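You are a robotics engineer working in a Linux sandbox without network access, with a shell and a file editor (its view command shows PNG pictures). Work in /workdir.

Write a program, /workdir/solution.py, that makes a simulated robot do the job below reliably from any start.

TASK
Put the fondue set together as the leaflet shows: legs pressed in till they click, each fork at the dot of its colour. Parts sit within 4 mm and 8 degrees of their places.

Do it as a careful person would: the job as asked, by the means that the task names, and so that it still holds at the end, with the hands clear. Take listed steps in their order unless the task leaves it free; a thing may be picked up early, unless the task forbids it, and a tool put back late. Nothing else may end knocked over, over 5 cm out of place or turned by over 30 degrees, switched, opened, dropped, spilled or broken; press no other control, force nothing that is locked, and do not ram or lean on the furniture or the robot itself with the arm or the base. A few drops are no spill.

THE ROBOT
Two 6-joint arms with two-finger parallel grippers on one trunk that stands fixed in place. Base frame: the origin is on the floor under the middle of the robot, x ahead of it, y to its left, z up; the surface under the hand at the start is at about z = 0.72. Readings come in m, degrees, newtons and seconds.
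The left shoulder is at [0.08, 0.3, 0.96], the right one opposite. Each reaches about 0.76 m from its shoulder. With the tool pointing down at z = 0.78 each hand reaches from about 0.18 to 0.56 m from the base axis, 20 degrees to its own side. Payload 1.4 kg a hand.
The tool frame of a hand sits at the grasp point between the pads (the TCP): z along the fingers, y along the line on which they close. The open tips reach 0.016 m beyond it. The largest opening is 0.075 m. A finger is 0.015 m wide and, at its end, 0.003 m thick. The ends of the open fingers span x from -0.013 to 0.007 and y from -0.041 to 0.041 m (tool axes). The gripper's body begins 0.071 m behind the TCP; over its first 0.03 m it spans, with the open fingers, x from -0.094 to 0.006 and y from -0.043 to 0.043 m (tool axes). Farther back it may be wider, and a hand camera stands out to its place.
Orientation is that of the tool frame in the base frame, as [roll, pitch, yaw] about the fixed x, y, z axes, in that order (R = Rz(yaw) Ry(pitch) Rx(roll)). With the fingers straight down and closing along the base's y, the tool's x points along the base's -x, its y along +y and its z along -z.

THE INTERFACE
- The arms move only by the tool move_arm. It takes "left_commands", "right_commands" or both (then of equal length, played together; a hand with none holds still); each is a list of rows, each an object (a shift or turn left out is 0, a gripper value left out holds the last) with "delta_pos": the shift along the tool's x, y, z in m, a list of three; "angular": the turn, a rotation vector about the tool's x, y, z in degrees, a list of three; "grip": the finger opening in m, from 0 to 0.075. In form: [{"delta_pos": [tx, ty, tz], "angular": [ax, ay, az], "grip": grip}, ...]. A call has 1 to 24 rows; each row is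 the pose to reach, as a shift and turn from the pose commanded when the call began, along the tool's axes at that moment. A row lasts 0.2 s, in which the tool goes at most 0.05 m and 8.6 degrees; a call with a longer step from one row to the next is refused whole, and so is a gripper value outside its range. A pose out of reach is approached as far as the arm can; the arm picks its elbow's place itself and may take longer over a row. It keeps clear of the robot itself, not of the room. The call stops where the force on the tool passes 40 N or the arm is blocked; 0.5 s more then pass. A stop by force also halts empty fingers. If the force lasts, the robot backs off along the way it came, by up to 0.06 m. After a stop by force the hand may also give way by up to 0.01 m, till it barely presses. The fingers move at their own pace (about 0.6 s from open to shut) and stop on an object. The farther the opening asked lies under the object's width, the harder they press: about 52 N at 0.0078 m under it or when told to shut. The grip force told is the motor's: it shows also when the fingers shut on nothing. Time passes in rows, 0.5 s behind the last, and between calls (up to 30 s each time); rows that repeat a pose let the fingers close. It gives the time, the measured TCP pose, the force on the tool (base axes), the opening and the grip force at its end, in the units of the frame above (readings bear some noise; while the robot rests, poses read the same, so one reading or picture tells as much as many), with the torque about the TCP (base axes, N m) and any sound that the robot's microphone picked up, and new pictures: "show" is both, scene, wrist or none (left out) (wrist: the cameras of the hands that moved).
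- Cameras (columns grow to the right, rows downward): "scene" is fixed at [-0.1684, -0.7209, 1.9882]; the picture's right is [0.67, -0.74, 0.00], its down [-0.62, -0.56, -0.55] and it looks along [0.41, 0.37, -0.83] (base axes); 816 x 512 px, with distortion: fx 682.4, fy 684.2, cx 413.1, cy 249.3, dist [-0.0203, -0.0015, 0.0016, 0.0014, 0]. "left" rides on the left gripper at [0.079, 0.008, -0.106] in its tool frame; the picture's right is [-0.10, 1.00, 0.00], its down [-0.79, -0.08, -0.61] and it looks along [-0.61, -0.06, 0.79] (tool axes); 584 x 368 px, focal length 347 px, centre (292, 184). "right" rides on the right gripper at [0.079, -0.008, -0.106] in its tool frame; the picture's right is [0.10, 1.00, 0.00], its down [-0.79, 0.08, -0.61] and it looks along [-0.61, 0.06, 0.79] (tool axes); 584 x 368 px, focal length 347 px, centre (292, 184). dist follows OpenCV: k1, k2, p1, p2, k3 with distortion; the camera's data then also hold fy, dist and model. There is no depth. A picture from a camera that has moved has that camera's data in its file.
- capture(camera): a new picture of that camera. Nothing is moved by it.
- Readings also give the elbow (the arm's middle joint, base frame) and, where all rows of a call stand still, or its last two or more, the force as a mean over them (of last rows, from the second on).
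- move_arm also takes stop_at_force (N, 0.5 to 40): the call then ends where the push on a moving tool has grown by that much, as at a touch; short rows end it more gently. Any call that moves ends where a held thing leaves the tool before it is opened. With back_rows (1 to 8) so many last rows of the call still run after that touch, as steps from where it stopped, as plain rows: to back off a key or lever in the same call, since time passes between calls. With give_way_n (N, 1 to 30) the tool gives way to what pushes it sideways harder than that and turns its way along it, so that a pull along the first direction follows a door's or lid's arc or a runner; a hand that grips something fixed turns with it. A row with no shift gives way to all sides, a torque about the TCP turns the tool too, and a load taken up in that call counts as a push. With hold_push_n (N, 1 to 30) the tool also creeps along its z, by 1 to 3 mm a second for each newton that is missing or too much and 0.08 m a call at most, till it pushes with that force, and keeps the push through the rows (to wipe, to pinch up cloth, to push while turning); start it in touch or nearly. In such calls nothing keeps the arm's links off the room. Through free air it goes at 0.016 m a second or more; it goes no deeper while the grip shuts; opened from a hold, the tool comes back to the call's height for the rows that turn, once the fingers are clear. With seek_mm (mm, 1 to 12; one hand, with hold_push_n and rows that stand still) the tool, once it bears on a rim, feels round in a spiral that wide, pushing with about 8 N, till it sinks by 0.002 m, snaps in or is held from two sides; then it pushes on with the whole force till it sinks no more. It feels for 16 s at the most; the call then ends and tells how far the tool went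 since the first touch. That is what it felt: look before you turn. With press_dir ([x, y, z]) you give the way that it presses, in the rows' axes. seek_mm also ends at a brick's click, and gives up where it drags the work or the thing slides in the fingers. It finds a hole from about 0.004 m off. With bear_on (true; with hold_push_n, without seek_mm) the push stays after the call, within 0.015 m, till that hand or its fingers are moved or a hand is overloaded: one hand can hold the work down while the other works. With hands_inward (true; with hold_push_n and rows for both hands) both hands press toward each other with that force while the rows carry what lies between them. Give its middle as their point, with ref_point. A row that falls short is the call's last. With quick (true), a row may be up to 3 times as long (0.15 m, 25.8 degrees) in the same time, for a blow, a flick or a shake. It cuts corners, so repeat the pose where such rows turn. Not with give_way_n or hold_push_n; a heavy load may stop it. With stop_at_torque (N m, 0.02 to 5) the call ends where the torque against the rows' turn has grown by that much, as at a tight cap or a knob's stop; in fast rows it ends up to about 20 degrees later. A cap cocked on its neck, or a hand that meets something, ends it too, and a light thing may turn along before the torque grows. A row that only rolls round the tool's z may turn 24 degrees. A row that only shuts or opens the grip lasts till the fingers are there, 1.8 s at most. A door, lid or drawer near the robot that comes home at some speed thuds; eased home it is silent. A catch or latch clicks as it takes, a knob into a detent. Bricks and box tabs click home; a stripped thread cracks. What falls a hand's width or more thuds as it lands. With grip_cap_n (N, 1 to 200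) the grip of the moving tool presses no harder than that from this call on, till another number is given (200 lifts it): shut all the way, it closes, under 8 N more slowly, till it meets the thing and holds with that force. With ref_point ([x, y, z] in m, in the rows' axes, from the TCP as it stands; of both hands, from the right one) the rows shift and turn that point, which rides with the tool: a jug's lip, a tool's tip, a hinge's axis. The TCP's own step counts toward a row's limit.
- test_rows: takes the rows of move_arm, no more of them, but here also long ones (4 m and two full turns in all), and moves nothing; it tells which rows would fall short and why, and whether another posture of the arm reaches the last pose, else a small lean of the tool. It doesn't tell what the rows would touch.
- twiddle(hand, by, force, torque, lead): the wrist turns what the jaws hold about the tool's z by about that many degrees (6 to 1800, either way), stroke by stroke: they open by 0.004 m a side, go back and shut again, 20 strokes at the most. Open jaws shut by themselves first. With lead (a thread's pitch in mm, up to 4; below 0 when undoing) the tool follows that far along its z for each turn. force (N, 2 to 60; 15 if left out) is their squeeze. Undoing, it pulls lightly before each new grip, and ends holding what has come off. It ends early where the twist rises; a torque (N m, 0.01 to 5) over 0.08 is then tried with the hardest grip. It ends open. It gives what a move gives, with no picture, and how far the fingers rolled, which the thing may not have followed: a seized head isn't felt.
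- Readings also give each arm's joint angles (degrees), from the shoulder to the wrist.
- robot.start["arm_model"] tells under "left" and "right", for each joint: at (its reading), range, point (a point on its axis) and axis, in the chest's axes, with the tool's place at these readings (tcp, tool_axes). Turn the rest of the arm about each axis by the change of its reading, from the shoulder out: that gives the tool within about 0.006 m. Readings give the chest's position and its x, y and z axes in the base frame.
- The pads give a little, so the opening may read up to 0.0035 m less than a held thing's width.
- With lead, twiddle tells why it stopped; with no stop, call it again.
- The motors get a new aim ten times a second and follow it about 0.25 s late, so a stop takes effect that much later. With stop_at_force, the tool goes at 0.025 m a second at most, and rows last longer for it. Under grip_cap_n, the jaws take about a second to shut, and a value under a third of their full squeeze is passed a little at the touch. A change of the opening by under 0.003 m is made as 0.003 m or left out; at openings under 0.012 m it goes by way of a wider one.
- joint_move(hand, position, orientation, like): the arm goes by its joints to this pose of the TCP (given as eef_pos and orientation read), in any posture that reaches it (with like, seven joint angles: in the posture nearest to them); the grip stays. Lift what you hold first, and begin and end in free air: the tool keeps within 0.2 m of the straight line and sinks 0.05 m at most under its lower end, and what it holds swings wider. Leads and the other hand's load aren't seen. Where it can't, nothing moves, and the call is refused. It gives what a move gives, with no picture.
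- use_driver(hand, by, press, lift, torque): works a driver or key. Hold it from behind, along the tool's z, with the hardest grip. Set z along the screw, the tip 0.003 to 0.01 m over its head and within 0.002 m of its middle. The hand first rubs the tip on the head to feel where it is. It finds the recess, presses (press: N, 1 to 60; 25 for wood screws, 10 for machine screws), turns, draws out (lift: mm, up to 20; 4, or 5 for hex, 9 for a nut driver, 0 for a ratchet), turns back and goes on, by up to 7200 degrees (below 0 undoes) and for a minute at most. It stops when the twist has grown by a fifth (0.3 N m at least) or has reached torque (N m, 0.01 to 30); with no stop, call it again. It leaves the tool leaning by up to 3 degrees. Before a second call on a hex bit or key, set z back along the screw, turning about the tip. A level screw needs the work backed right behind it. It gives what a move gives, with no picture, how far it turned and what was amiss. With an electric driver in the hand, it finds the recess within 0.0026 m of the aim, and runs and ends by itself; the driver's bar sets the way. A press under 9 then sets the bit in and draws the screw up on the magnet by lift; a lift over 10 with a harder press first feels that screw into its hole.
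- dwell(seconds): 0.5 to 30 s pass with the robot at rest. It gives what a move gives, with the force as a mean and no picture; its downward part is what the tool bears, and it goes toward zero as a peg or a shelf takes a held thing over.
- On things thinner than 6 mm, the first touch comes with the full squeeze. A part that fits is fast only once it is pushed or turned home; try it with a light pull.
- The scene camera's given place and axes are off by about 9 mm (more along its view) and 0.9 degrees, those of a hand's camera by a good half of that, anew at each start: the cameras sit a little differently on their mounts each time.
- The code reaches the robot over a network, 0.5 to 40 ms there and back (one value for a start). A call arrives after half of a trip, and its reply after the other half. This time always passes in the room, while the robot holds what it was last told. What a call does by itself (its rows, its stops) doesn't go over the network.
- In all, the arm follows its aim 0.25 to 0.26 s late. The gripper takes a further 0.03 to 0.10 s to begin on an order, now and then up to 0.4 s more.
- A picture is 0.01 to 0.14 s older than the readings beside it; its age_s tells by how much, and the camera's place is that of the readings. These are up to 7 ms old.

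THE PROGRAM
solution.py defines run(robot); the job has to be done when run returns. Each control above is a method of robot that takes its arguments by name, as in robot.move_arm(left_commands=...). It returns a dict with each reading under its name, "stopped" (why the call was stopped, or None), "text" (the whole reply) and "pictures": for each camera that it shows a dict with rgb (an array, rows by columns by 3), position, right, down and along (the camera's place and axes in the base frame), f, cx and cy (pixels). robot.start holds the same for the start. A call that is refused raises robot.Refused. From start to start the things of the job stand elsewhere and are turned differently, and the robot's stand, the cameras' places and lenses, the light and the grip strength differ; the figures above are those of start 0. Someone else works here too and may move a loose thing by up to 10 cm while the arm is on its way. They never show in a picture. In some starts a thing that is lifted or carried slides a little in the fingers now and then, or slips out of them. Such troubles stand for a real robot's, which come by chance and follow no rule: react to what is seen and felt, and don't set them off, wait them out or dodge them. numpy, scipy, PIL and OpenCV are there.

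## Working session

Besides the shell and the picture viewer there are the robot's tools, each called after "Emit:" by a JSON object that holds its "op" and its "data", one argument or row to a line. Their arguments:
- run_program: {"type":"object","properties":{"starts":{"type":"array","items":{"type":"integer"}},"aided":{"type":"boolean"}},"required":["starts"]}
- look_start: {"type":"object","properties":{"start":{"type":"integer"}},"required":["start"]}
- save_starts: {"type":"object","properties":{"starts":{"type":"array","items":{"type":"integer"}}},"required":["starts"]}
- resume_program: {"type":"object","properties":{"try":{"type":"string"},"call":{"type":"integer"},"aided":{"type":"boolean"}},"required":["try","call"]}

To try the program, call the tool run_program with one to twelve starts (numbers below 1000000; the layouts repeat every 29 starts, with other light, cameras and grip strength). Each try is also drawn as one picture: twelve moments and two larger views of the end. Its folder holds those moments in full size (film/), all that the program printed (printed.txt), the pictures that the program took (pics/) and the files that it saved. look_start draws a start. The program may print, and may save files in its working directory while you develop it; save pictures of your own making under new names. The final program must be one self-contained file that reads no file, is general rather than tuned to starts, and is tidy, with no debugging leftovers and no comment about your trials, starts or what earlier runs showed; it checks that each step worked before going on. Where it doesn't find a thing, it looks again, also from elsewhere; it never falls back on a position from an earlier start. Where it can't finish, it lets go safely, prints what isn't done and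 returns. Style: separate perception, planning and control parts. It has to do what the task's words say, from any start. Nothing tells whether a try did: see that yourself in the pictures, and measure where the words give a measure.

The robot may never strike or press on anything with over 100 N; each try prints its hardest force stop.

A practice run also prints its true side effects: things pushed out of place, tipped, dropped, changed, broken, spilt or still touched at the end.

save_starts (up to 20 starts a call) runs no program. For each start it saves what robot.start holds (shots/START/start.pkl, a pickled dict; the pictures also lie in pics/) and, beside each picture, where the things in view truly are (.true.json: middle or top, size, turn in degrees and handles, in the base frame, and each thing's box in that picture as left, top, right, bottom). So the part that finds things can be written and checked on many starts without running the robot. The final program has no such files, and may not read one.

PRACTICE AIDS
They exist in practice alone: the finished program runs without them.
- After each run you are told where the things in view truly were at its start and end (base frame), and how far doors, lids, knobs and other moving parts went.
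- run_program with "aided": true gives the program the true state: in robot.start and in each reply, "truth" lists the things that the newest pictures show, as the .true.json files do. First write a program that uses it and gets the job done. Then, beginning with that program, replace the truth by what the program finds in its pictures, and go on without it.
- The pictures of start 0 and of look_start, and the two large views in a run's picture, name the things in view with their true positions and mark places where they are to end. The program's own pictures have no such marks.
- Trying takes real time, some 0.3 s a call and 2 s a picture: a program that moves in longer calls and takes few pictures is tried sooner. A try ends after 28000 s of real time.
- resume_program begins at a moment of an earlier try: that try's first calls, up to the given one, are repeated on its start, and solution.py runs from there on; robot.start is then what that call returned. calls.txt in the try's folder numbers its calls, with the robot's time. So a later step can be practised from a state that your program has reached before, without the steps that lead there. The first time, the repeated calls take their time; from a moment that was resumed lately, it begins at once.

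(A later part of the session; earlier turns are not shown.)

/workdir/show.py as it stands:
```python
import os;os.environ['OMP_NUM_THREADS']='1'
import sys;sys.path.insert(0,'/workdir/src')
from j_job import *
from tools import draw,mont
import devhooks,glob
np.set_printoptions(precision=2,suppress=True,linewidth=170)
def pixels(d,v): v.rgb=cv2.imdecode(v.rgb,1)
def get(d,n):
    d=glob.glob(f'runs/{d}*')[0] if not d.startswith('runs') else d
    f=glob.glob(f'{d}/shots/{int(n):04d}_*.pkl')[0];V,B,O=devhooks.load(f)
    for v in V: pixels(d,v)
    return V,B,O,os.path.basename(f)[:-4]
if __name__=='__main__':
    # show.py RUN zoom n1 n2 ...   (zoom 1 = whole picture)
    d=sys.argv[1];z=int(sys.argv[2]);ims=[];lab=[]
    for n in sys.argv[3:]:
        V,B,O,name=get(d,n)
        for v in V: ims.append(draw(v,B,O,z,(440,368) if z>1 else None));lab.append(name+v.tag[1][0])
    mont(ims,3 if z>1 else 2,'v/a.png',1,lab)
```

View /workdir/runs/033_start167/film.png

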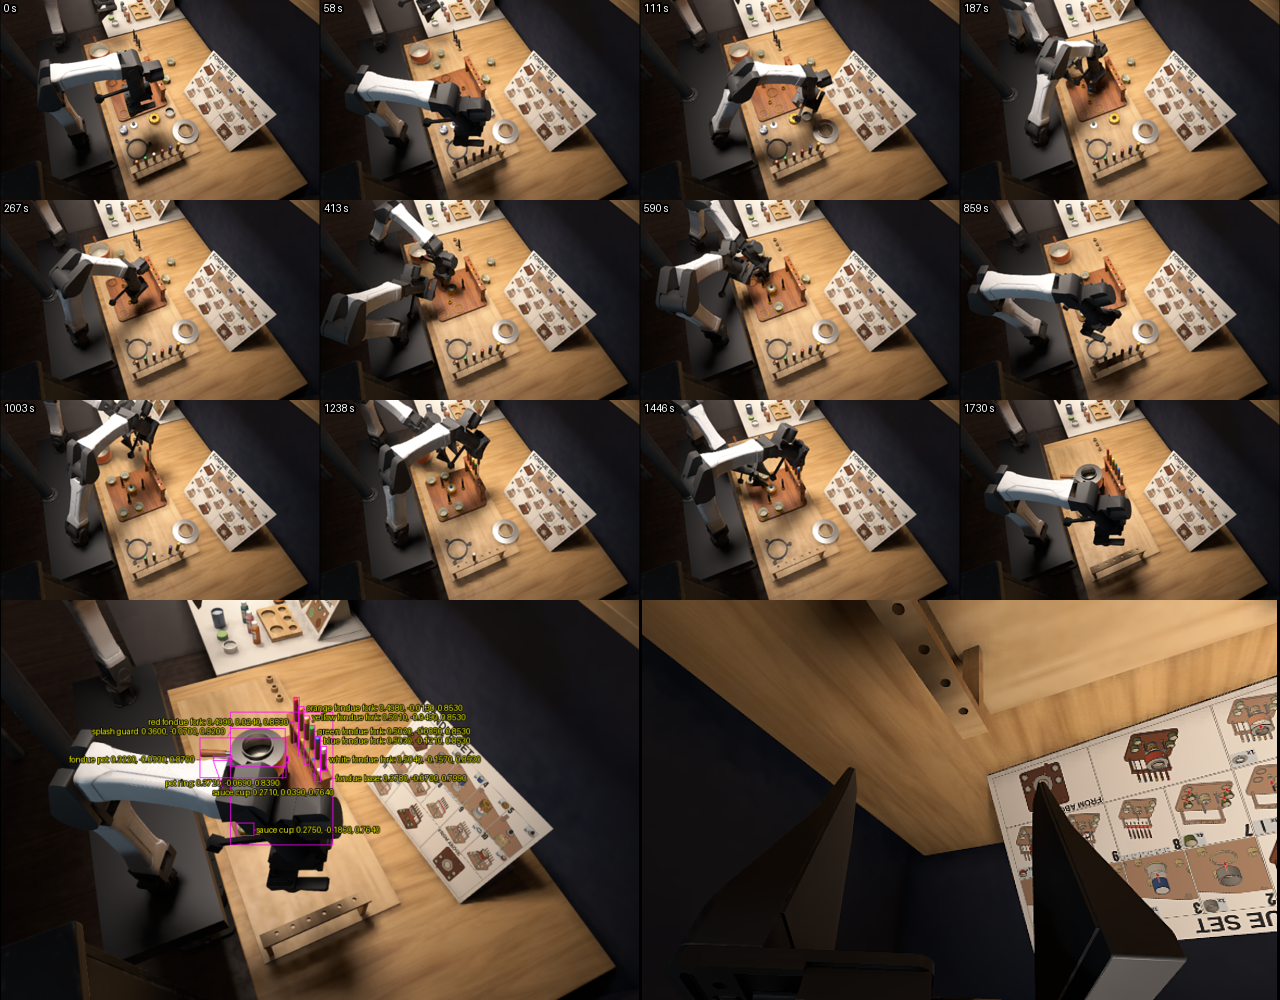

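```bash
cd /workdir; cp -r src /tmp/src_033; for s in 165 167 172 185 189 192; do echo "#### $s"; ./lg 033_start$s 'Trouble|DOUBT|MET|haul|BASE|colours|pecked' 170 | head -30; done
```

```text
#### 165
[60] Trouble the burner slipped out of the fingers
[94] pecked [1.0,1.3,0.1] tilt 0.16 [-1.4,-1.1,3.7]
[133] pecked [1.8,0.5,6.1] tilt 0.17 [-0.1,-0.7,0.6]
[204] pecked [0.5,-0.0,-0.8] tilt 0.20 [-2.3,-2.1,5.6]
[242] pecked [0.1,0.5,2.1] tilt 0.12 [0.1,-0.8,-0.1]
[277] pecked [-0.1,0.2,2.4] tilt 0.08 [0.4,0.8,0.3]
[313] pecked [-1.0,-0.5,-0.4] tilt 0.11 [-0.5,1.0,9.1]
[349] pecked [-0.1,-0.1,-0.9] tilt 0.24 [-2.9,-0.5,4.3]
[384] pecked [-0.4,0.5,-1.5] tilt 0.10 [1.0,-1.2,6.9]
[420] pecked [0.9,0.0,-1.8] tilt 0.22 [-1.7,1.7,2.5]
[455] pecked [1.7,-1.0,-0.5] tilt 0.67 [0.7,-0.3,-2.6]
[471] colours [2,4,1,5,0,3] caps [[13.8,1.6,-15.0],
[508] pecked [1.9,0.9,114.0] tilt 0.54 [2.2,1.1,4.1]
[530] pecked [-0.2,0.1,91.3] tilt 0.28 [3.4,1.3,0.7]
[590] pecked [-0.2,0.3,91.5] tilt 0.28 [1.7,0.2,0.9]
[650] pecked [-1.6,0.6,91.7] tilt 0.45 [3.1,0.4,1.1]
[710] pecked [0.1,0.4,92.7] tilt 0.21 [3.2,1.4,1.0]
[770] pecked [-0.4,0.6,94.8] tilt 0.22 [0.3,-0.2,0.1]
[829] pecked [6.7,1.7,114.1] tilt 1.20 [2.2,0.8,7.0]
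[846] pecked [0.4,0.2,92.4] tilt 0.31 [3.5,0.4,0.7]
[878] Trouble the ring slipped out of the fingers
[909] pecked [0.1,-0.3,3.3] tilt 0.15 [-0.2,0.2,-0.1]
[947] pecked [2.0,0.7,-1.3] tilt 0.55 [0.1,0.8,0.5]
[983] pecked [0.8,1.3,5.8] tilt 0.30 [-1.8,-1.4,3.1]
[987] pecked [0.8,1.6,5.6] tilt 0.22 [-0.2,-0.2,6.3]
[994] pecked [-0.2,-0.9,4.0] tilt 0.20 [1.3,1.6,3.9]
[998] pecked [0.4,0.6,-1.2] tilt 0.18 [0.1,-0.5,6.3]
#### 167
[52] Trouble the burner is not where it was
[82] pecked [-0.2,-0.9,-0.2] tilt 0.22 [-1.5,0.4,6.4]
[116] pecked [-0.3,-0.3,14.2] tilt 0.15 [-0.1,0.1,0.9]
[193] pecked [0.1,0.0,-1.3] tilt 0.09 [-0.4,-0.3,5.7]
[231] pecked [0.1,-0.9,14.6] tilt 0.09 [-0.9,1.8,4.8]
[235] pecked [0.4,0.3,14.2] tilt 0.11 [-4.3,4.7,4.4]
[243] pecked [-1.1,1.3,14.7] tilt 0.53 [-0.1,-0.8,5.5]
[247] pecked [0.6,-0.3,5.5] tilt 0.17 [-0.8,-0.3,0.9]
[281] pecked [1.0,0.4,6.2] tilt 0.11 [-0.6,0.4,0.6]
[318] pecked [1.0,0.4,1.6] tilt 0.37 [-1.4,0.3,0.8]
[349] pecked [-0.4,-0.4,-0.4] tilt 0.10 [-1.4,-0.3,2.2]
[387] pecked [-0.2,-0.7,5.2] tilt 0.09 [0.1,0.2,-0.3]
[390] pecked [0.7,0.4,4.3] tilt 0.14 [0.2,0.3,1.1]
[395] pecked [-0.0,-0.2,3.0] tilt 0.18 [0.2,-1.0,-1.6]
[398] pecked [-0.7,1.3,3.2] tilt 0.41 [0.5,-0.9,-0.8]
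[401] pecked [6.6,-5.5,3.2] tilt 1.31 [-2.7,2.6,6.9]
[406] pecked [0.8,-0.5,3.9] tilt 0.05 [-0.3,0.0,-0.5]
[409] pecked [-1.0,-0.8,3.3] tilt 0.15 [0.2,0.4,-0.1]
[413] pecked [1.6,2.2,3.1] tilt 0.58 [-0.3,-0.2,0.3]
[417] pecked [-2.1,-0.7,2.6] tilt 0.15 [0.9,1.1,-0.7]
[428] pecked [5.1,-4.3,4.6] tilt 0.69 [-2.2,0.9,5.4]
[432] pecked [4.6,-3.0,4.5] tilt 0.70 [-1.1,0.3,3.8]
[436] pecked [0.1,0.4,1.4] tilt 0.31 [-0.5,0.3,3.4]
[450] pecked [0.3,1.1,1.6] tilt 0.26 [1.1,-0.4,-1.6]
[487] pecked [-0.7,-0.5,-0.7] tilt 0.40 [1.4,-0.6,6.3]
[503] MET None [-3.1,6.2,4.0] 18.71 16.03
[506] Trouble the left hand was stopped: stopped in row 2 (left hand): the force on the tool passed its limit at 40 N (the readings are from after the stop); the commande
[547] pecked [-0.3,-2.9,-0.1] tilt 1.97 [0.3,4.9,3.5]
[562] colours [2,4,1,5,0,3] caps [[12.0,1.0,-14.0],
[596] pecked [-0.3,-3.0,93.2] tilt 0.32 [3.7,2.6,1.0]
#### 172
[72] pecked [-0.4,-0.7,-0.5] tilt 0.15 [-0.9,-0.7,5.1]
[110] pecked [-0.3,-0.2,14.6] tilt 0.15 [-0.4,-0.5,0.5]
[184] pecked [0.9,-1.3,-1.2] tilt 0.55 [0.2,1.0,4.6]
[221] pecked [0.1,0.5,2.1] tilt 0.23 [0.7,-0.8,1.1]
[258] pecked [0.4,0.8,6.2] tilt 0.13 [-0.3,0.0,0.7]
[293] pecked [-1.0,0.2,3.3] tilt 0.05 [-0.1,0.1,1.0]
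[325] pecked [-0.0,-0.1,-0.7] tilt 0.06 [0.3,0.6,5.2]
[356] pecked [-0.5,0.8,-1.3] tilt 0.17 [0.9,-1.1,6.1]
[390] pecked [0.4,0.1,-0.5] tilt 0.20 [-1.2,0.2,2.8]
[427] pecked [-0.8,-0.4,-1.4] tilt 0.27 [-0.2,1.9,5.0]
[441] colours [2,4,1,5,0,3] caps [[16.0,2.2,-16.5],
[481] pecked [0.1,-0.6,92.5] tilt 0.34 [3.0,2.3,1.2]
[542] pecked [2.8,2.8,116.2] tilt 0.81 [0.6,0.6,8.3]
[553] pecked [2.4,0.0,115.0] tilt 0.50 [0.7,0.2,8.0]
[571] pecked [1.5,0.2,94.7] tilt 0.03 [2.1,0.7,1.4]
[633] pecked [0.4,-0.9,93.5] tilt 0.06 [2.1,1.9,1.1]
[696] pecked [-1.4,-0.7,91.9] tilt 0.43 [2.4,1.7,0.7]
[756] pecked [0.2,-0.8,95.1] tilt 0.24 [2.3,1.0,1.6]
[816] pecked [-0.4,-0.9,93.7] tilt 0.39 [2.5,1.3,1.5]
[862] pecked [0.5,0.2,1.7] tilt 0.11 [0.0,0.3,3.5]
[901] pecked [0.4,-0.1,-1.2] tilt 0.15 [1.0,-2.2,1.8]
[933] pecked [1.7,0.2,-1.7] tilt 0.21 [0.7,0.6,8.3]
#### 185
[75] pecked [0.3,0.3,5.4] tilt 0.17 [-2.3,-1.3,6.3]
[79] pecked [0.8,-0.1,1.7] tilt 0.41 [-0.4,0.7,-1.9]
[119] pecked [0.6,-1.5,4.9] tilt 0.36 [-0.5,-0.3,0.9]
[145] Trouble the cover slipped out of the fingers
[195] Trouble the snuffer is not where it was
[225] pecked [0.3,-0.6,-0.9] tilt 0.15 [-0.8,-0.4,6.0]
[267] pecked [-0.7,0.2,15.4] tilt 0.13 [-1.6,2.5,5.2]
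[271] pecked [0.6,0.2,0.5] tilt 0.31 [0.5,-0.2,7.7]
[309] pecked [-0.4,0.4,15.9] tilt 0.23 [-1.4,1.8,5.1]
[313] pecked [0.9,0.2,5.3] tilt 0.09 [0.0,0.3,0.6]
[356] pecked [-0.7,0.1,-0.3] tilt 0.03 [-1.9,5.0,6.8]
[395] pecked [-0.2,0.2,-0.1] tilt 0.09 [0.1,0.1,5.9]
[433] pecked [0.3,0.7,-0.4] tilt 0.22 [-1.6,-1.0,5.6]
[467] pecked [0.5,-1.1,-2.2] tilt 0.17 [-1.1,1.2,7.1]
[502] pecked [0.5,0.7,-1.4] tilt 0.33 [-0.5,0.2,6.4]
[518] colours [2,4,1,5,0,3] caps [[13.9,1.7,-15.9],
[552] pecked [1.8,-0.2,94.0] tilt 0.20 [1.4,1.5,0.0]
[615] pecked [1.0,0.7,93.7] tilt 0.04 [2.0,1.4,1.4]
[676] pecked [0.2,-0.4,102.3] tilt 0.22 [2.5,1.2,0.1]
[739] pecked [9.2,1.8,113.2] tilt 1.58 [1.9,0.4,5.1]
[761] pecked [5.9,1.1,113.6] tilt 1.02 [0.8,1.0,4.8]
[790] pecked [5.6,0.9,113.2] tilt 0.95 [0.2,0.2,3.9]
[809] pecked [-0.9,-0.2,93.8] tilt 0.18 [0.0,0.2,1.2]
[878] pecked [4.8,0.4,114.2] tilt 0.78 [1.2,0.5,2.4]
[906] pecked [1.5,-0.1,93.7] tilt 0.05 [0.6,1.3,0.2]
[966] pecked [0.8,0.4,114.0] tilt 0.23 [0.9,1.2,3.9]
[987] pecked [2.7,-1.7,95.5] tilt 0.19 [1.5,-0.1,1.8]
[1033] pecked [-0.1,0.3,4.4] tilt 0.17 [-2.0,0.2,-1.7]
[1074] pecked [-0.2,-0.1,-2.6] tilt 0.03 [1.9,-3.1,1.8]
[1107] pecked [0.5,-0.2,-1.4] tilt 0.16 [-0.3,-0.2,2.1]
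#### 189
[73] pecked [-0.2,-0.9,-0.3] tilt 0.44 [-2.0,-1.8,5.4]
[107] pecked [0.2,0.1,15.2] tilt 0.23 [0.2,-0.7,0.9]
[123] ==== haul [-20.0,-0.0,0.0] ('right', array([44.76327979, -1.59073939, 36.58562517]), np.float64(40.0))
[137] CHECKPOINT haul cpu 59 t 221
[144] BASE moved [1.3,0.2,0.0] -2.74 at [369.1,-60.4,729.0] -2.84
[208] pecked [1.1,-0.5,-1.4] tilt 0.32 [-2.2,-2.9,4.9]
[247] pecked [0.3,0.4,2.8] tilt 0.15 [0.1,0.3,1.1]
[281] pecked [-0.0,0.3,7.4] tilt 0.20 [0.3,0.0,0.3]
[319] pecked [-0.6,0.4,5.8] tilt 0.11 [0.7,0.0,0.2]
[352] pecked [-0.2,-0.5,-0.5] tilt 0.31 [0.9,0.7,4.8]
[383] pecked [-0.0,0.3,-1.0] tilt 0.09 [-1.8,1.1,4.5]
[418] pecked [0.6,-1.0,-0.5] tilt 0.25 [-0.5,0.9,2.9]
[457] pecked [0.5,-0.1,0.7] tilt 0.09 [0.2,-0.6,3.1]
[472] colours [2,4,1,5,0,3] caps [[14.0,1.4,-15.1],
[509] pecked [-0.9,0.3,92.3] tilt 0.31 [3.2,2.1,0.7]
[570] pecked [-0.5,1.9,93.3] tilt 0.03 [3.1,1.3,0.9]
[632] pecked [-1.2,0.7,93.0] tilt 0.32 [2.5,1.2,0.7]
[688] pecked [-0.6,0.6,94.2] tilt 0.15 [2.5,2.3,0.7]
[747] pecked [-0.8,0.7,94.5] tilt 0.19 [2.4,0.7,0.4]
[805] pecked [-0.3,0.5,95.1] tilt 0.24 [1.6,1.0,0.7]
[850] pecked [0.0,0.5,2.9] tilt 0.13 [0.0,0.3,-0.9]
[890] pecked [-0.3,0.1,-3.0] tilt 0.36 [0.5,0.7,3.5]
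[927] pecked [0.4,0.8,-1.1] tilt 0.20 [0.0,0.0,7.2]
#### 192
[75] pecked [-0.5,0.5,-0.4] tilt 0.05 [-0.9,-1.7,4.1]
[114] pecked [0.3,0.7,4.9] tilt 0.07 [0.1,-1.2,1.2]
[137] Trouble the cover slipped out of the fingers
[207] pecked [-0.3,0.9,-1.0] tilt 0.21 [1.0,-1.8,5.7]
[245] pecked [0.6,0.2,0.3] tilt 0.24 [-1.6,2.1,10.7]
[280] pecked [-0.0,0.1,2.6] tilt 0.22 [-2.2,2.3,-0.3]
[317] pecked [-0.4,-0.3,0.7] tilt 0.14 [0.2,-0.7,8.7]
[350] pecked [-0.3,-0.0,-0.1] tilt 0.21 [-2.1,0.2,5.6]
[381] pecked [-0.3,0.0,0.7] tilt 0.09 [-1.9,-1.5,3.3]
[413] pecked [0.5,-0.6,-0.7] tilt 0.08 [-2.6,5.2,5.5]
[435] Trouble the cup slipped out of the fingers
[496] pecked [1.1,-1.5,0.6] tilt 1.14 [-1.1,-2.2,4.4]
[512] colours [2,4,1,5,0,3] caps [[15.3,2.1,-15.0],
[551] pecked [-0.1,1.0,95.2] tilt 0.06 [3.0,1.7,0.2]
[611] pecked [0.0,0.5,95.3] tilt 0.08 [3.0,1.0,1.4]
[668] pecked [4.6,2.4,114.1] tilt 0.92 [0.9,0.1,6.7]
[679] pecked [2.5,-0.0,114.9] tilt 0.61 [1.6,1.0,3.5]
[690] pecked [7.2,3.0,114.0] tilt 1.49 [0.9,0.6,5.6]
[707] pecked [0.4,-0.5,94.4] tilt 0.06 [-0.1,0.7,0.2]
[767] pecked [7.0,2.0,113.1] tilt 1.33 [1.5,0.0,7.3]
[784] pecked [0.3,0.5,92.7] tilt 0.24 [2.8,0.4,1.9]
[844] pecked [4.2,0.7,113.6] tilt 0.89 [2.2,-1.0,9.2]
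[876] pecked [-1.6,-0.4,91.4] tilt 0.40 [3.5,0.6,1.2]
[936] pecked [0.3,-0.1,109.1] tilt 0.14 [1.5,-0.2,1.1]
[981] pecked [0.1,0.2,2.6] tilt 0.13 [-0.6,-0.5,-0.9]
[1038] pecked [1.0,-0.5,-2.0] tilt 0.39 [2.5,-2.5,1.9]
[1074] pecked [0.3,-0.3,-1.1] tilt 0.36 [0.4,-0.6,8.1]
```

```bash
cd /workdir; awk -F'[][]' '$2>=352 && $2<=556' runs/033_start167/log.txt | cut -c1-220 | grep -v '^ ' | head -130
```

```text
[356] PLACED cup 0.60 [-0.9,-1.0,-0.3] tilt 0.49 yaw 40.00
[357] CHECKPOINT placed cpu 104 t 540
[357] ==== cup left 0.32 from [663.9,65.9,720.6] lean 41.53 grip [-3.1,0.0,34.5] open 73.00
[362] inspect cup 0.72 moved [3.5,-0.3,-0.3] tilt 0.23 bias [0.0,0.0,0.0]
[362] ==== cup left 0.34 from [667.4,65.7,720.3] lean 40.08 grip [-3.1,0.0,34.5] open 73.00
[365] inspect cup 0.66 moved [0.2,1.9,-0.1] tilt 0.16 bias [0.0,0.0,0.0]
[368] inspect cup 0.66 moved [0.8,-0.2,0.2] tilt 0.29 bias [0.0,0.0,0.0]
[371] at grip [-0.9,0.6,-1.4] [-2.2,0.9,0.3]
[372] gap 50.20 53.00 51.60 [1.4,-0.2,-0.1]
[374] measure 1 0.71 slid [-0.5,0.3,-1.7] [-0.1,-0.1,0.1] bias [-0.0,0.0,0.0] gap 50.20
[379] measure 2 0.72 slid [-0.2,-0.1,0.9] [-0.0,0.5,0.0] bias [-1.2,2.5,-0.6] gap 50.20
[379] hover [-2.4,3.6,16.9] tilt 0.72 yaw 0.89
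[383] measure 2 0.72 slid [0.1,0.1,-0.3] [0.1,-0.2,-0.0] bias [-1.5,2.0,-0.3] gap 50.20
[383] hover [-0.7,-0.9,7.1] tilt 0.43 yaw -0.37
[386] settled [-0.1,-0.2,6.2] tilt 0.12 [-0.4,0.5,1.4]
[387] pecked [-0.2,-0.7,5.2] tilt 0.09 [0.1,0.2,-0.3]
[390] pecked [0.7,0.4,4.3] tilt 0.14 [0.2,0.3,1.1]
[393] measure 2 0.72 slid [0.0,0.0,-0.1] [-0.0,0.0,0.0] bias [-2.2,1.5,-1.2] gap 50.20
[393] hover [0.3,-0.6,9.2] tilt 0.12 yaw -0.22
[394] settled [-0.5,0.4,6.8] tilt 0.12 [-1.0,-0.1,0.3]
[395] pecked [-0.0,-0.2,3.0] tilt 0.18 [0.2,-1.0,-1.6]
[398] pecked [-0.7,1.3,3.2] tilt 0.41 [0.5,-0.9,-0.8]
[401] pecked [6.6,-5.5,3.2] tilt 1.31 [-2.7,2.6,6.9]
[404] measure 2 0.69 slid [0.1,-0.0,-0.3] [0.0,-0.1,0.0] bias [-2.0,1.7,-0.8] gap 50.20
[404] hover [2.0,0.1,6.8] tilt 0.34 yaw 0.32
[405] settled [0.6,-1.7,6.8] tilt 0.20 [0.5,0.8,0.4]
[406] pecked [0.8,-0.5,3.9] tilt 0.05 [-0.3,0.0,-0.5]
[409] pecked [-1.0,-0.8,3.3] tilt 0.15 [0.2,0.4,-0.1]
[413] pecked [1.6,2.2,3.1] tilt 0.58 [-0.3,-0.2,0.3]
[417] pecked [-2.1,-0.7,2.6] tilt 0.15 [0.9,1.1,-0.7]
[420] measure 2 0.70 slid [-0.0,-0.0,0.2] [0.0,0.2,0.0] bias [-1.9,2.2,-0.9] gap 50.20
[420] hover [-1.3,-0.4,10.1] tilt 0.12 yaw -0.12
[426] measure 2 0.72 slid [-0.0,0.1,-0.3] [-0.0,-0.3,0.1] bias [-1.8,2.5,-0.5] gap 50.20
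[426] hover [2.0,-2.4,7.2] tilt 0.40 yaw 0.18
[427] settled [2.7,-1.9,7.8] tilt 0.16 [0.1,0.3,-0.9]
[428] pecked [5.1,-4.3,4.6] tilt 0.69 [-2.2,0.9,5.4]
[432] pecked [4.6,-3.0,4.5] tilt 0.70 [-1.1,0.3,3.8]
[436] pecked [0.1,0.4,1.4] tilt 0.31 [-0.5,0.3,3.4]
[438] measure 2 0.55 slid [2.2,0.1,-2.8] [0.0,5.9,0.0] bias [-2.1,1.8,0.0] gap 50.20
[438] down [-2.8,2.0,2.6] tilt 5.63
[441] measure 2 0.64 slid [-0.2,-0.1,0.4] [-0.0,0.1,0.1] bias [-2.9,1.3,-0.9] gap 50.20
[441] hover [-4.6,3.8,8.4] tilt 6.32 yaw 0.09
[448] measure 2 0.66 slid [0.1,-0.2,0.8] [0.0,1.1,-0.0] bias [-2.4,1.9,-0.2] gap 50.20
[448] hover [-1.2,2.4,6.8] tilt 1.07 yaw 0.11
[449] settled [-1.3,2.0,5.9] tilt 0.24 [0.1,-0.2,0.7]
[450] pecked [0.3,1.1,1.6] tilt 0.26 [1.1,-0.4,-1.6]
[452] measure 2 0.60 slid [1.1,0.1,-1.3] [-0.0,0.7,0.1] bias [-2.6,2.1,-0.6] gap 50.20
[452] down [-1.1,2.5,1.3] tilt 0.44
[457] PLACED cup 0.66 [-0.1,1.8,-0.0] tilt 1.24 yaw -40.00
[458] CHECKPOINT placed cpu 127 t 673
[458] ==== cup left 0.05 from [385.5,244.0,729.4] lean 21.01 grip [-4.4,0.0,35.5] open 73.00
[464] inspect cup 0.76 moved [1.0,0.2,-0.6] tilt 0.64 bias [0.0,0.0,0.0]
[466] inspect cup 0.83 moved [0.2,-1.1,-0.3] tilt 0.55 bias [0.0,0.0,0.0]
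[469] at grip [-0.8,0.5,-0.7] [-0.1,-0.2,0.1]
[470] gap 52.10 53.00 51.80 [-0.2,-0.6,0.2]
[472] measure 1 0.59 slid [-1.8,0.3,0.4] [-0.5,-0.4,0.2] bias [0.0,0.0,0.0] gap 52.10
[476] measure 1 0.61 slid [0.9,0.1,-1.1] [-0.2,0.4,0.1] bias [0.3,1.7,-0.3] gap 52.10
[476] hover [-2.4,5.3,13.6] tilt 0.82 yaw -0.28
[482] measure 1 0.63 slid [-0.1,-0.1,0.0] [0.2,-0.1,-0.1] bias [0.6,1.7,-0.2] gap 52.10
[482] hover [1.0,-2.7,9.9] tilt 0.48 yaw -0.10
[486] settled [0.2,-1.7,8.4] tilt 0.12 [0.6,-0.5,-0.1]
[487] pecked [-0.7,-0.5,-0.7] tilt 0.40 [1.4,-0.6,6.3]
[488] measure 1 0.60 slid [0.1,0.1,0.0] [-0.2,0.2,0.0] bias [0.4,1.7,0.7] gap 52.10
[488] down [-0.9,-0.5,0.1] tilt 0.51
[492] PLACED cup 0.71 [-1.8,1.0,0.1] tilt 0.99 yaw -70.00
[493] CHECKPOINT placed cpu 135 t 721
[493] ==== cup left 3.06 from [574.6,-49.7,724.9] lean 51.10 grip [-2.4,0.0,32.6] open 64.00
[499] inspect cup 0.59 moved [-6.4,4.1,-7.7] tilt 16.88 bias [0.0,0.0,0.0]
[499] ==== cup left 3.81 from [568.2,-45.6,717.2] lean 50.18 grip [-2.4,0.0,32.6] open 64.00
[502] inspect cup 0.56 moved [10.2,-8.8,3.7] tilt 22.92 bias [0.0,0.0,0.0]
[503] MET None [-3.1,6.2,4.0] 18.71 16.03
[506] Trouble the left hand was stopped: stopped in row 2 (left hand): the force on the tool passed its limit at 40 N (the readings are from after the stop); the commanded pose is now the measured one
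[507] CHECKPOINT trouble cpu 155 t 757
[518]   finding 0.00 [579.9,-34.2,728.1] 26.26
[518]   finding 0.00 [587.1,-37.6,725.0] 5.40
[518]   finding 0.00 [288.7,31.3,743.5] 16.47
[518]   finding 0.71 [598.2,-51.4,742.8] 83.69
[518] FOUND cup 0.71 [598.2,-51.4,742.8] 83.69
[518] ==== cup left 3.39 from [598.2,-51.4,742.8] lean 38.95 grip [2.8,0.0,26.1] open 61.00
[523] inspect cup 0.70 moved [2.0,-4.6,-0.3] tilt 83.20 bias [0.0,0.0,0.0]
[523] ==== cup left 2.80 from [600.2,-56.0,742.5] lean 38.47 grip [2.8,0.0,26.1] open 61.00
[526] inspect cup 0.75 moved [0.2,-0.5,-0.6] tilt 83.07 bias [0.0,0.0,0.0]
[529] inspect cup 0.75 moved [0.7,0.1,-0.0] tilt 83.21 bias [0.0,0.0,0.0]
[530] at grip [0.1,-0.4,1.7] [-0.1,0.2,0.3]
[531] gap 50.80 50.00 51.70 [0.5,0.2,2.9]
[533] measure 1 0.76 slid [0.1,0.2,0.5] [-0.2,0.0,-0.2] bias [0.0,0.0,0.0] gap 50.80
[541] measure 2 0.75 slid [0.5,0.2,-0.2] [-0.2,0.4,-0.4] bias [0.7,3.5,2.3] gap 50.80
[541] hover [0.6,2.3,18.7] tilt 0.41 yaw -0.75
[545] measure 2 0.74 slid [0.0,0.0,-0.1] [-0.1,0.0,0.1] bias [0.7,2.7,1.7] gap 50.80
[545] hover [-1.1,-1.0,6.7] tilt 0.62 yaw -0.03
[546] settled [-0.1,-0.1,7.3] tilt 0.20 [-0.1,0.3,-1.0]
[547] pecked [-0.3,-2.9,-0.1] tilt 1.97 [0.3,4.9,3.5]
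[549] measure 2 0.78 slid [-1.1,-0.0,-1.4] [-0.1,-3.6,0.1] bias [1.5,3.4,3.1] gap 50.50
[549] down [1.3,-0.5,1.5] tilt 2.00
[554] PLACED cup 0.75 [1.4,-0.7,0.6] tilt 0.22 yaw 70.00
[555] CHECKPOINT placed cpu 175 t 846
```

```bash
cd /workdir; cat src/i_hands.py
```

```text
from h_eyes import *

# =============================================================================
# Control: taking a part, setting it down, and fitting it into its place
# =============================================================================

HOVER = 0.0025            # how far over the lip of its place a part is lined up
SPOTS = lattice((0.0036, 0.0036, 0), 0.0003)      # where its place may truly be, from where the cameras put it
SEEN = 0.35               # the share of a part's edges that shows if it is where it is thought to be


class Worker(Explorer):
    """Handles one part at a time."""

    def __init__(self, robot):
        super().__init__(robot)
        self.doubts = 0           # how many looks in a row have not shown the base where it should be

    def look(self, arm):
        """A view from a hand's camera. Where it shows the base, that corrects what is thought of the arm."""
        scene, view = self.scene, self.snap(arm)
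        if any(orient(view, anchors, 0.006, scene.things()) is not None for anchors in (scene.landmarks(), [scene.base])):
            self.doubts = 0
            arm.set_bias(step_between(arm.calibration.truth(arm.reading), view.pose @ inverse(arm.mount)))
        elif support([view], scene.base, scene.things())[1] > 120:
            shot('nobase', [view], scene.assembly(), scene.things())  # dev
            log('DOUBT', arm.side)  # dev
            self.doubts += 1
            if self.doubts % 2 == 0:
                raise Lost(scene.base, "the base is not where it was")
        return view

    def inspect(self, arm, part, reach):
        """Finds anew, with a hand's camera, a part that lies in front of the fingers."""
        view, before = self.look(arm) if self.scene.is_on_base(part) else self.snap(arm), part.pose
        share = track([view], part, self.scene.things(), (reach, reach, 0.004), 1 if part.stuck else 8)
        log('inspect', part.name, share, 'moved', (part.place - before[:3, 3]) / MM, 'tilt', tilt_of(part.pose), 'bias', arm.bias[:3] / MM)  # dev
        shot('inspect', [view], [part, self.scene.base], self.scene.things())  # dev
        if share is not None and share < 0.4:
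            part.pose = before
            if not part.is_dim:
                raise Lost(part, f"the {part.name} is not where it was")

    def approach(self, part, transfer):
        """Brings the open hand over a part and looks at it. Returns whether the part lies as the plan has it."""
        arm, stop, before = self.arms[transfer.side], transfer.take, part.pose
        self.make_way(arm)
        arm.grip(stop.gap)
        self.go(arm, shifted(stop.tool, stop.away))
        self.inspect(arm, part, 0.01)
        stop.tool = part.pose @ inverse(before) @ stop.tool
        return apart(before, part.pose)[0] < 0.003 and before[:3, 2] @ part.pose[:3, 2] > np.cos(np.radians(3))

    def take(self, part, transfer):
        """Goes down to a part, grips it and lifts it free."""
        arm, stop, grip = self.arms[transfer.side], transfer.take, transfer.grip
        hold = inverse(part.pose) @ stop.tool
        try:
            arm.settle(shifted(stop.tool, stop.away), 0.002, tries=2)
            arm.follow(shifted(stop.tool, unit(stop.away) * 0.008))
            self.inspect(arm, part, 0.004)
            arm.settle(part.pose @ hold, MM)
            log('at grip', (arm.tool[:3, 3] - (part.pose @ hold)[:3, 3]) / MM, arm.force)  # dev
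            if arm.miss(part.pose @ hold) > 0.005:
                raise Trouble(f"the fingers do not get to the {part.name}")
            arm.grip(0)
            log('gap', arm.gap / MM, transfer.grip.width / MM, arm.told('grip_force'), arm.force)  # dev
            if not max(0.3 * grip.width, grip.width - 0.005) < arm.gap < grip.width + 0.003:
                raise Trouble(f"the fingers did not close on the {part.name}")
        except Trouble as trouble:
            arm.grip(stop.gap)
            arm.slide(shifted(stop.tool, stop.away))
            raise Lost(part, str(trouble)) from trouble
        part.origin, part.pose, part.is_dim = part.pose, part.pose @ hold @ inverse(grip.shut), False
        arm.width = min(grip.width, arm.gap + MM)
        arm.hold(part)
        arm.held[1, 3] -= (arm.held @ grip.shut)[1, 3]
        arm.follow(shifted(arm.tool, stop.lift))
        if not part.kind.is_rod:          # one view does not tell how a rod leans
            centred = arm.held
            self.measure(arm, [self.snap(arm)])
            if abs(arm.held[1, 3] - centred[1, 3]) > 0.003:       # the pads leave it no room for that
                arm.held, part.pose = centred, arm.tool @ centred

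    def measure(self, arm, views, bearers=()):
        """Finds how the held part sits in the fingers, and where the parts that are to bear it stand.

        Returns whether the views agree that it is in the fingers.
        """
        part, things, before = arm.part, self.scene.things(), arm.held
        step = 2 if part.kind.is_rod else 6
        for reach, swing, needed in ((0.006, 12, SEEN), (0.014, 48, LIKELY)):
            part.pose = arm.tool @ arm.held
            share = track(views, part, things, reach, 3, arm.tool @ pose(rot_y(np.arange(-swing, swing + 1, step))) @ arm.held)
            if share is None or share > needed:
                break
        is_seen = share is not None and share > needed
        if not is_seen:
            part.pose = arm.tool @ arm.held
        else:
            priors = {part: (part.pose, spread(2, 2)), **{body: (body.pose, spread((1, 1, 0.7), 0.7)) for body in bearers}}
            if len(views) > 1:
                priors.update({view: (view.pose, spread(1.5, 0.3)) for view in views})
            fit(list(product(views, [part, self.scene.base, *bearers])), priors, things, (1.5, 1, 1))
            arm.set_bias(step_between(arm.calibration.truth(arm.reading), views[0].pose @ inverse(arm.mount)), False)
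            arm.hold(part)
            for body in bearers:
                body.pose = body.seat.snug(body.pose)
        log('measure', len(views), share, 'slid', (arm.held - before)[:3, 3] / MM, turn_of(arm.held[:3, :3] @ before[:3, :3].T), 'bias', arm.bias[:3] / MM, 'gap', arm.gap / MM)  # dev
        shot('measure', views, [part, self.scene.base, *bearers], things)  # dev
        return is_seen or share is None

    def let_go(self, arm, stop):
        arm.hold(None)
        arm.grip(stop.gap)
        arm.slide(shifted(arm.tool, stop.away / 3))
        arm.follow(shifted(arm.tool, stop.away * 2 / 3))

    def set_down(self, arm, places):
        """Sets the held part down at the first of these poses that its grip allows."""
        part, stop = arm.part, rest_stop(arm, places, self.scene.obstacles(arm.part))
        if not stop:
            raise Trouble(f"there is no place to put the {part.name} down")
        rest = stop.tool @ arm.held
        log('set down', part.name, rest[:3, 3] / MM, tilt_of(rest))  # dev
        self.make_way(arm)
        self.go(arm, shifted(stop.tool, stop.lift))
        self.measure(arm, [self.snap(arm)])
        arm.follow(raised(rest, 0.005) @ inverse(arm.held))
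        arm.press(3, 9)
        self.let_go(arm, stop)
        middle, axis = Body(part.shape, rest).middle, rest[:3, 2]
        level = align(axis, UP if tilt_of(rest) < 45 else axis * (1, 1, 0))
        part.pose = part.kind.resting(level @ rest[:3, :3], np.r_[middle[:2], self.scene.ground([middle])])
        self.inspect(arm, part, 0.01)

    def deliver(self, arm, seat):
        """Sets the held part in its place, lets go and backs off."""
        part = seat.wants = arm.part
        stops = (seat_station(arm, seat, self.scene.obstacles(part), [arm.grasp], drop).best(0) for drop in part.kind.drops)
        stop = next(filter(None, stops), None)
        if not stop:
            raise Misheld(f"the {part.name} cannot be put in as it sits in the fingers")
        fitting = FITTINGS.get(part.name, Fitting)(self, arm, seat, stop)
        self.make_way(arm)
        self.go(arm, fitting.goal(seat.clear + 0.008))
        arm.claims = [stop.tool, shifted(stop.tool, stop.away)]
        try:
            fitting.put_in()
            self.let_go(arm, stop)
        except Trouble:
            if arm.part:
                fitting.withdraw(seat.clear + 0.008)
            raise
        finally:
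            arm.claims = []
        fitting.confirm()

    def drag_base(self, arm, hold, way):
        """Pinches the base, the tool's pose on it being hold, and slides it by this way."""
        base, back = self.scene.base, pose(p=(0, 0, -0.04))
        self.make_way(arm)
        arm.grip(0.04)
        self.go(arm, base.pose @ hold @ back)
        self.look(arm)
        try:
            arm.follow(base.pose @ hold)
            arm.settle(base.pose @ hold, MM)
            arm.grip(0)
            if arm.gap < 0.008:
                raise Trouble("the fingers did not close on the base")
            hold = inverse(base.pose) @ arm.tool
            arm.drag_along(way)
            log('dragged', (arm.tool[:3, 3] - (base.pose @ hold)[:3, 3] - way) / MM, arm.force, arm.gap / MM)  # dev
            self.scene.move_base(arm.tool @ inverse(hold))
        finally:
            arm.grip(0.04)
            log('released', (arm.tool[:3, 3] - (base.pose @ hold)[:3, 3]) / MM, arm.force)  # dev
            arm.slide(arm.tool @ back)


class Fitting:
    """One hand puts a part into its place while the other one's camera watches."""

    ATTEMPTS, FAILURE = 6, Misheld

    def __init__(self, worker, arm, seat, stop):
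        self.worker, self.arm, self.seat, self.part, self.kind = worker, arm, seat, arm.part, seat.kind
        self.eye, self.watching = worker.arms[other(arm.side)], False
        release = inverse(seat.pose) @ stop.tool @ arm.held
        self.spin, self.drop = pose(release[:3, :3]), release[2, 3]
        self.bearers = [] if seat.bearer is seat.base else [seat.bearer]
        self.foot = UP * (self.kind.shape.bounds[0, 2] + MM)
        self.levers = self.foot[None]         # the points of the part that have to be lined up
        self.spot, self.chances = np.zeros(3), np.exp(-0.5 * (norm(SPOTS, axis=1) / 0.0012) ** 2)

    def goal(self, height):
        """The tool's pose with the part so high over its place."""
        return raised(self.seat.pose @ self.spin, height) @ inverse(self.arm.held)

    def hover(self):
        """The tool's pose with the part just over the lip of its place, at the spot that is to be tried next."""
        return shifted(self.goal(self.kind.depth + HOVER), self.spot)

    def rule_out(self, offset):
        """Notes that the part did not go in at this offset, and picks the likeliest spot that is left."""
        play = self.kind.play
        self.chances *= 1 - 0.85 * np.exp(-(norm(SPOTS[:, :2] - offset[:2], axis=1) / play) ** 4)
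        fits = np.exp(-norm(SPOTS[:, None] - SPOTS, axis=2) ** 2 / (play ** 2 + (0.7 * MM) ** 2))
        self.spot = SPOTS[(fits @ self.chances).argmax()]

    @property
    def offset(self):
        """From its place to the part's lower end."""
        return apply(self.part.pose, self.foot) - apply(self.seat.pose, self.foot)

    def watch(self, swing=0, slant=50):
        """Points the free hand's camera, from a new side, at where the part meets its place. Returns whether it could."""
        skin = self.part.skin
        rim = skin[skin[:, 2] < skin[:, 2].min() + (0.06 if self.kind.name == "fork" else 0.008)]
        rim = rim[::max(1, len(rim) // 12)]
        points = np.vstack([rim, rim - UP * (self.offset[2] - self.kind.depth)])
        direction = looking(bearing(points.mean(0) - SHOULDER[self.eye.side]) + swing, slant)
        moved = self.worker.aim(self.eye, points, 0.17 + 0.6 * np.ptp(rim[:, 0]), direction, self.part, self.seat.bearer,
                                unlike=(self.eye.tool @ self.eye.mount)[:3, 3] if self.watching else None)
        self.watching |= moved
        return moved

    def views(self):
        return [self.worker.look(arm) for arm in (self.arm, self.eye)[:1 + self.watching]]

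    def measure(self):
        return self.worker.measure(self.arm, self.views(), self.bearers)

    def settle(self, tool, tolerance, tries):
        return self.arm.settle(tool, tolerance, apply(self.arm.held, self.levers), tries, -UP)

    def withdraw(self, height):
        """Draws the part straight up till it is so high over its place."""
        if self.offset[2] < height - MM:
            self.arm.follow(raised(self.arm.tool, height - self.offset[2]))

    def line_up(self, attempt):
        """Brings the part just over the lip of its place, by what the cameras show. Returns whether it is there."""
        for n in range(4):
            if not (self.measure() or self.watch(30 * (-1) ** attempt) and self.measure()):
                raise Trouble(f"the {self.part.name} is not to be seen in the fingers")
            miss = norm(self.offset[:2] - self.spot[:2])
            log('hover', self.offset / MM, 'tilt', tilt_of(self.part.pose), 'yaw', wrap(yaw_of(self.part.pose) - yaw_of(self.seat.pose @ self.spin)))  # dev
            if miss > 0.003:
                self.withdraw(self.kind.depth + 0.004)
                self.arm.slide(self.goal(max(self.offset[2], self.kind.depth + 0.005 + miss / 3)))
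            if miss < 0.008 and not self.settle(self.hover(), 0.15 * MM + 0.3 * self.kind.play, 4):
                self.withdraw(self.kind.depth + 0.012)
                if not self.arm.reaches(self.hover()):
                    raise self.FAILURE(f"the {self.part.name} has turned in the fingers")
            elif (n or attempt) and miss < (0.003 if n < 2 else 0.005):
                log('settled', self.offset / MM, 'tilt', tilt_of(self.part.pose), self.arm.force)  # dev
                return True
        return False

    def is_in(self):
        """Whether the part, under a light push, seems to have sunk below the lip of its place."""
        return self.offset[2] < self.kind.depth - min(0.005, 0.4 * self.kind.depth)

    def enter(self, attempt):
        """Lets the part down at one spot after another, the likeliest first. Returns whether it went in."""
        for n in range(2 + attempt):
            if n:
                self.withdraw(self.kind.depth + HOVER + MM)
                self.settle(self.hover(), 0.7 * MM, 2)
            self.arm.press(4, 8)
            log('pecked', self.offset / MM, 'tilt', tilt_of(self.part.pose), self.arm.force)  # dev
            if self.is_in():
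                return True
            self.rule_out(self.offset)
        return False

    def lower(self):
        """Takes a part that is past the lip all the way down. Returns whether it is seen to be there."""
        if self.offset[2] > 0.0005 and self.kind.depth > 0.007:
            self.arm.press(4, 6 + int(self.offset[2] / 0.0016))
            log('pressed', self.offset / MM, 'tilt', tilt_of(self.part.pose), self.arm.force)  # dev
        is_seen = self.measure()
        log('down', self.offset / MM, 'tilt', tilt_of(self.part.pose))  # dev
        return is_seen and self.offset[2] < 0.0025 and norm(self.offset[:2]) < 0.006

    def put_in(self):
        self.watch()
        for attempt in range(self.ATTEMPTS if lean_of(self.arm.tool) < self.kind.steepest + 3 else 2):
            if self.line_up(attempt) and self.enter(attempt) and self.lower():
                return
            self.withdraw(self.kind.depth + HOVER + 0.003)
        raise self.FAILURE(f"the {self.part.name} does not go into its place")

    def confirm(self):
        """Looks whether the part, let go, sits in its place; in doubt, from another side too."""
        part, scene, left_at = self.part, self.worker.scene, self.part.pose
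        scene.lost.append(part)
        views = self.views()
        for is_last in (False, True):
            part.pose = self.seat.pose @ self.spin
            share = track(views, part, scene.things(), 0.006, 3, [left_at])
            log('PLACED', part.name, share, self.offset / MM, 'tilt', tilt_of(part.pose), 'yaw', wrap(yaw_of(part.pose) - yaw_of(self.seat.pose)))  # dev
            shot('placed', views, [part, scene.base, *self.bearers], scene.things())  # dev
            if share is None or share > SEEN and self.seat.holds(part.pose):
                scene.lost.remove(part)
                part.seat, part.pose = self.seat, self.seat.snug(part.pose)
                return
            if is_last or not self.watch(45 * SIGN[self.eye.side]):
                raise Trouble(f"the {part.name} did not stay in its place")
            views.append(self.worker.look(self.eye))


class TinFitting(Fitting):
    """The fingers would meet the burner's rim, so the tin is let go just over the burner's floor."""

    def lower(self):
        if self.offset[2] > self.drop + MM:
            self.arm.slide(raised(self.arm.tool, self.drop - self.offset[2]))
        is_seen = self.measure()
        log('down', self.offset / MM, 'tilt', tilt_of(self.part.pose))  # dev
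        return is_seen and self.offset[2] < self.drop + 0.004 and norm(self.offset[:2]) < 0.005


class CoverFitting(Fitting):
    """The cover fits too closely to be let down level."""

    ATTEMPTS, LEAN, OUT, DRAW = 8, 8.0, 0.0025, 0.004

    def enter(self, attempt):
        """Lets one side down outside the burner's rim, draws it against the rim, and levels the cover."""
        arm = self.arm
        way = unit(arm.tool[:3, 1] * (1, 1, 0)) * (-1) ** attempt
        level = self.goal(self.kind.depth + HOVER) @ arm.held

        def tool(aside, lean):
            return nudged(level, np.r_[way * aside, np.cross(UP, way) * np.radians(lean)]) @ inverse(arm.held)

        self.settle(tool(self.OUT, self.LEAN), 0.7 * MM, 3)
        arm.press(3, 4, [*(tool(aside, self.LEAN) for aside in np.linspace(self.OUT, -self.DRAW, 7)),
                         *(tool(-self.DRAW, lean) for lean in np.linspace(self.LEAN, 0, 7)),
                         *(tool(aside, 0) for aside in np.linspace(-self.DRAW, 0, 6))])
        log('hooked', self.offset / MM, 'tilt', tilt_of(self.part.pose), arm.force)  # dev
        return self.is_in()


class LegFitting(Fitting):
    """A leg is home only once it has clicked."""

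    def __init__(self, worker, *arguments):
        super().__init__(worker, *arguments)
        self.clicks = worker.link.clicks

    @property
    def has_clicked(self):
        return self.worker.link.clicks > self.clicks

    def lower(self):
        """Presses the leg home. A leaning hand is pushed aside by that and would jam the leg, so it gives way."""
        self.arm.press(4, 6 + max(0, int(self.offset[2] / 0.0016)))
        if self.offset[2] > 0.006 and not self.has_clicked:
            return False
        for force, gives_way in ((26, lean_of(self.arm.tool) > 33), (29, True)):
            if not self.has_clicked:
                self.arm.press(force, 10, **({"give_way_n": 2} if gives_way else {}))
                log('clicked', force, gives_way, self.offset / MM, 'tilt', tilt_of(self.part.pose), self.arm.force, re.findall('heard.*', self.arm.link.reply['text']))  # dev
        return True

    def confirm(self):
        """A leg that has not clicked is left standing in its socket, to be gripped anew."""
        self.part.pose = self.seat.pose
        if not self.has_clicked:
            raise Trouble("the leg did not click")
        self.part.seat = self.seat


class ForkFitting(Fitting):
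    """A fork's tip is out of its own hand's sight, so the other hand looks at it from two sides."""

    ATTEMPTS, FAILURE = 10, Trouble       # it would roll away if it were put down

    def __init__(self, *arguments):
        super().__init__(*arguments)
        self.swings = [-45 * SIGN[self.eye.side], 25 * SIGN[self.eye.side]]

    def watch(self, swing=0, slant=60):
        self.swings.reverse()
        return super().watch(swing + self.swings[0], slant)

    def measure(self):
        views = self.views()
        if self.watch():
            views.append(self.worker.look(self.eye))
        return self.worker.measure(self.arm, views)

    def enter(self, attempt):
        """Lets the fork down once: a push turns it in the fingers, so it has to be looked at before the next."""
        offset = self.offset
        self.arm.press(2.5, 8)
        log('pecked', self.offset / MM, 'tilt', tilt_of(self.part.pose), self.arm.force)  # dev
        if not self.is_in():
            self.rule_out(offset)
        return self.is_in()

    def sink(self, height):
        """Lets the fork down, under a light push, till it is so high over its place. Returns whether it got there."""
        while self.offset[2] > height:
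            before = self.offset[2]
            self.arm.press(3, 5 + min(4, int((before - height) / 0.004)))
            log('sunk', self.offset / MM, 'tilt', tilt_of(self.part.pose), self.arm.force)  # dev
            if self.offset[2] > height:
                if before - self.offset[2] < 0.004:
                    return False
                self.arm.slide(self.goal(self.offset[2]))
        return True

    def lower(self):
        if not (self.sink(self.kind.depth - 0.03) and self.measure()):
            return False
        mouth = self.seat.pose[:3, 3] - self.part.place
        log('in hole', np.cross(mouth, self.part.pose[:3, 2]) / MM, 'tilt', tilt_of(self.part.pose))  # dev
        if norm(np.cross(mouth, self.part.pose[:3, 2])) > 0.005:
            return False
        self.arm.slide(self.goal(self.offset[2]))
        self.sink(0.002)
        is_seen = self.worker.measure(self.arm, self.views())
        log('down', self.offset / MM, 'tilt', tilt_of(self.part.pose))  # dev
        return is_seen and norm(self.part.place - self.seat.pose[:3, 3]) < 0.008


class RingFitting(Fitting):
    """The ring's three eyes have to go over the legs' pins at once."""

    def __init__(self, worker, *arguments):
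        super().__init__(worker, *arguments)
        self.bearers = worker.scene.named("leg")
        self.levers = np.insert(np.subtract(SOCKETS, CENTRE) * MM, 2, 0, axis=1)


class GuardFitting(Fitting):
    """The guard has much play in the pot, so it is brought to the middle once it is in."""

    def lower(self):
        is_down = super().lower()
        for _ in range(2):
            middle = (self.seat.pose + on_base(self.seat.base, CENTRE, 0))[:3, 3] / 2
            miss = (middle - self.part.place) * (1, 1, 0)
            if is_down and norm(miss) > MM:
                self.arm.slide(shifted(self.arm.tool, miss * min(1.0, 0.0025 / norm(miss)) + UP * 0.0004))
                is_down = self.measure()
                log('centred', miss / MM, self.offset / MM)  # dev
        return is_down


FITTINGS = {"tin": TinFitting, "cover": CoverFitting, "leg": LegFitting, "fork": ForkFitting, "ring": RingFitting,
            "guard": GuardFitting}
```

```bash
cd /workdir; ls runs/033_start167/shots | awk '{print}' | grep -E '^0*(49[3-9]|50[0-9]|51[0-9])' ; ./rw 033_start167 499 507 left | cut -c1-260; python3 show.py 033_start167 1 499 502
```

```text
0499_inspect.pkl
0502_inspect.pkl
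0518_search.pkl
500 {}[(l,1)]None [0.5756,-0.0598,0.8049] [2.3,-2.1,0.7] 0.064
501 {}[(l,1)]None [0.5761,-0.0582,0.8072] [-5.6,2.6,0.8] 0.064
503 {}[(l,11)]None [0.5807,-0.062,0.8205] [-8.7,8.8,4.8] 0.0637
504 {}[(l,4)]stoppedinrow2(lefthand):theforceonthetoolpasseditsl [0.5779,-0.0555,0.8028] [-14.5,7.3,-6.4] 0.0637
505 {}[(l,1)]None [0.5811,-0.0578,0.8139] [4.2,-2.6,-1.2] 0.064
506 {}[(l,5)]stoppedinrow5(lefthand):theforceonthetoolpasseditsl [0.5727,-0.0566,0.7982] [5.7,-2.3,-1.1] 0.064
507 econds:0.5}[]None [0.5764,-0.0559,0.802] [6.8,-2.1,-0.3] 0.064
```

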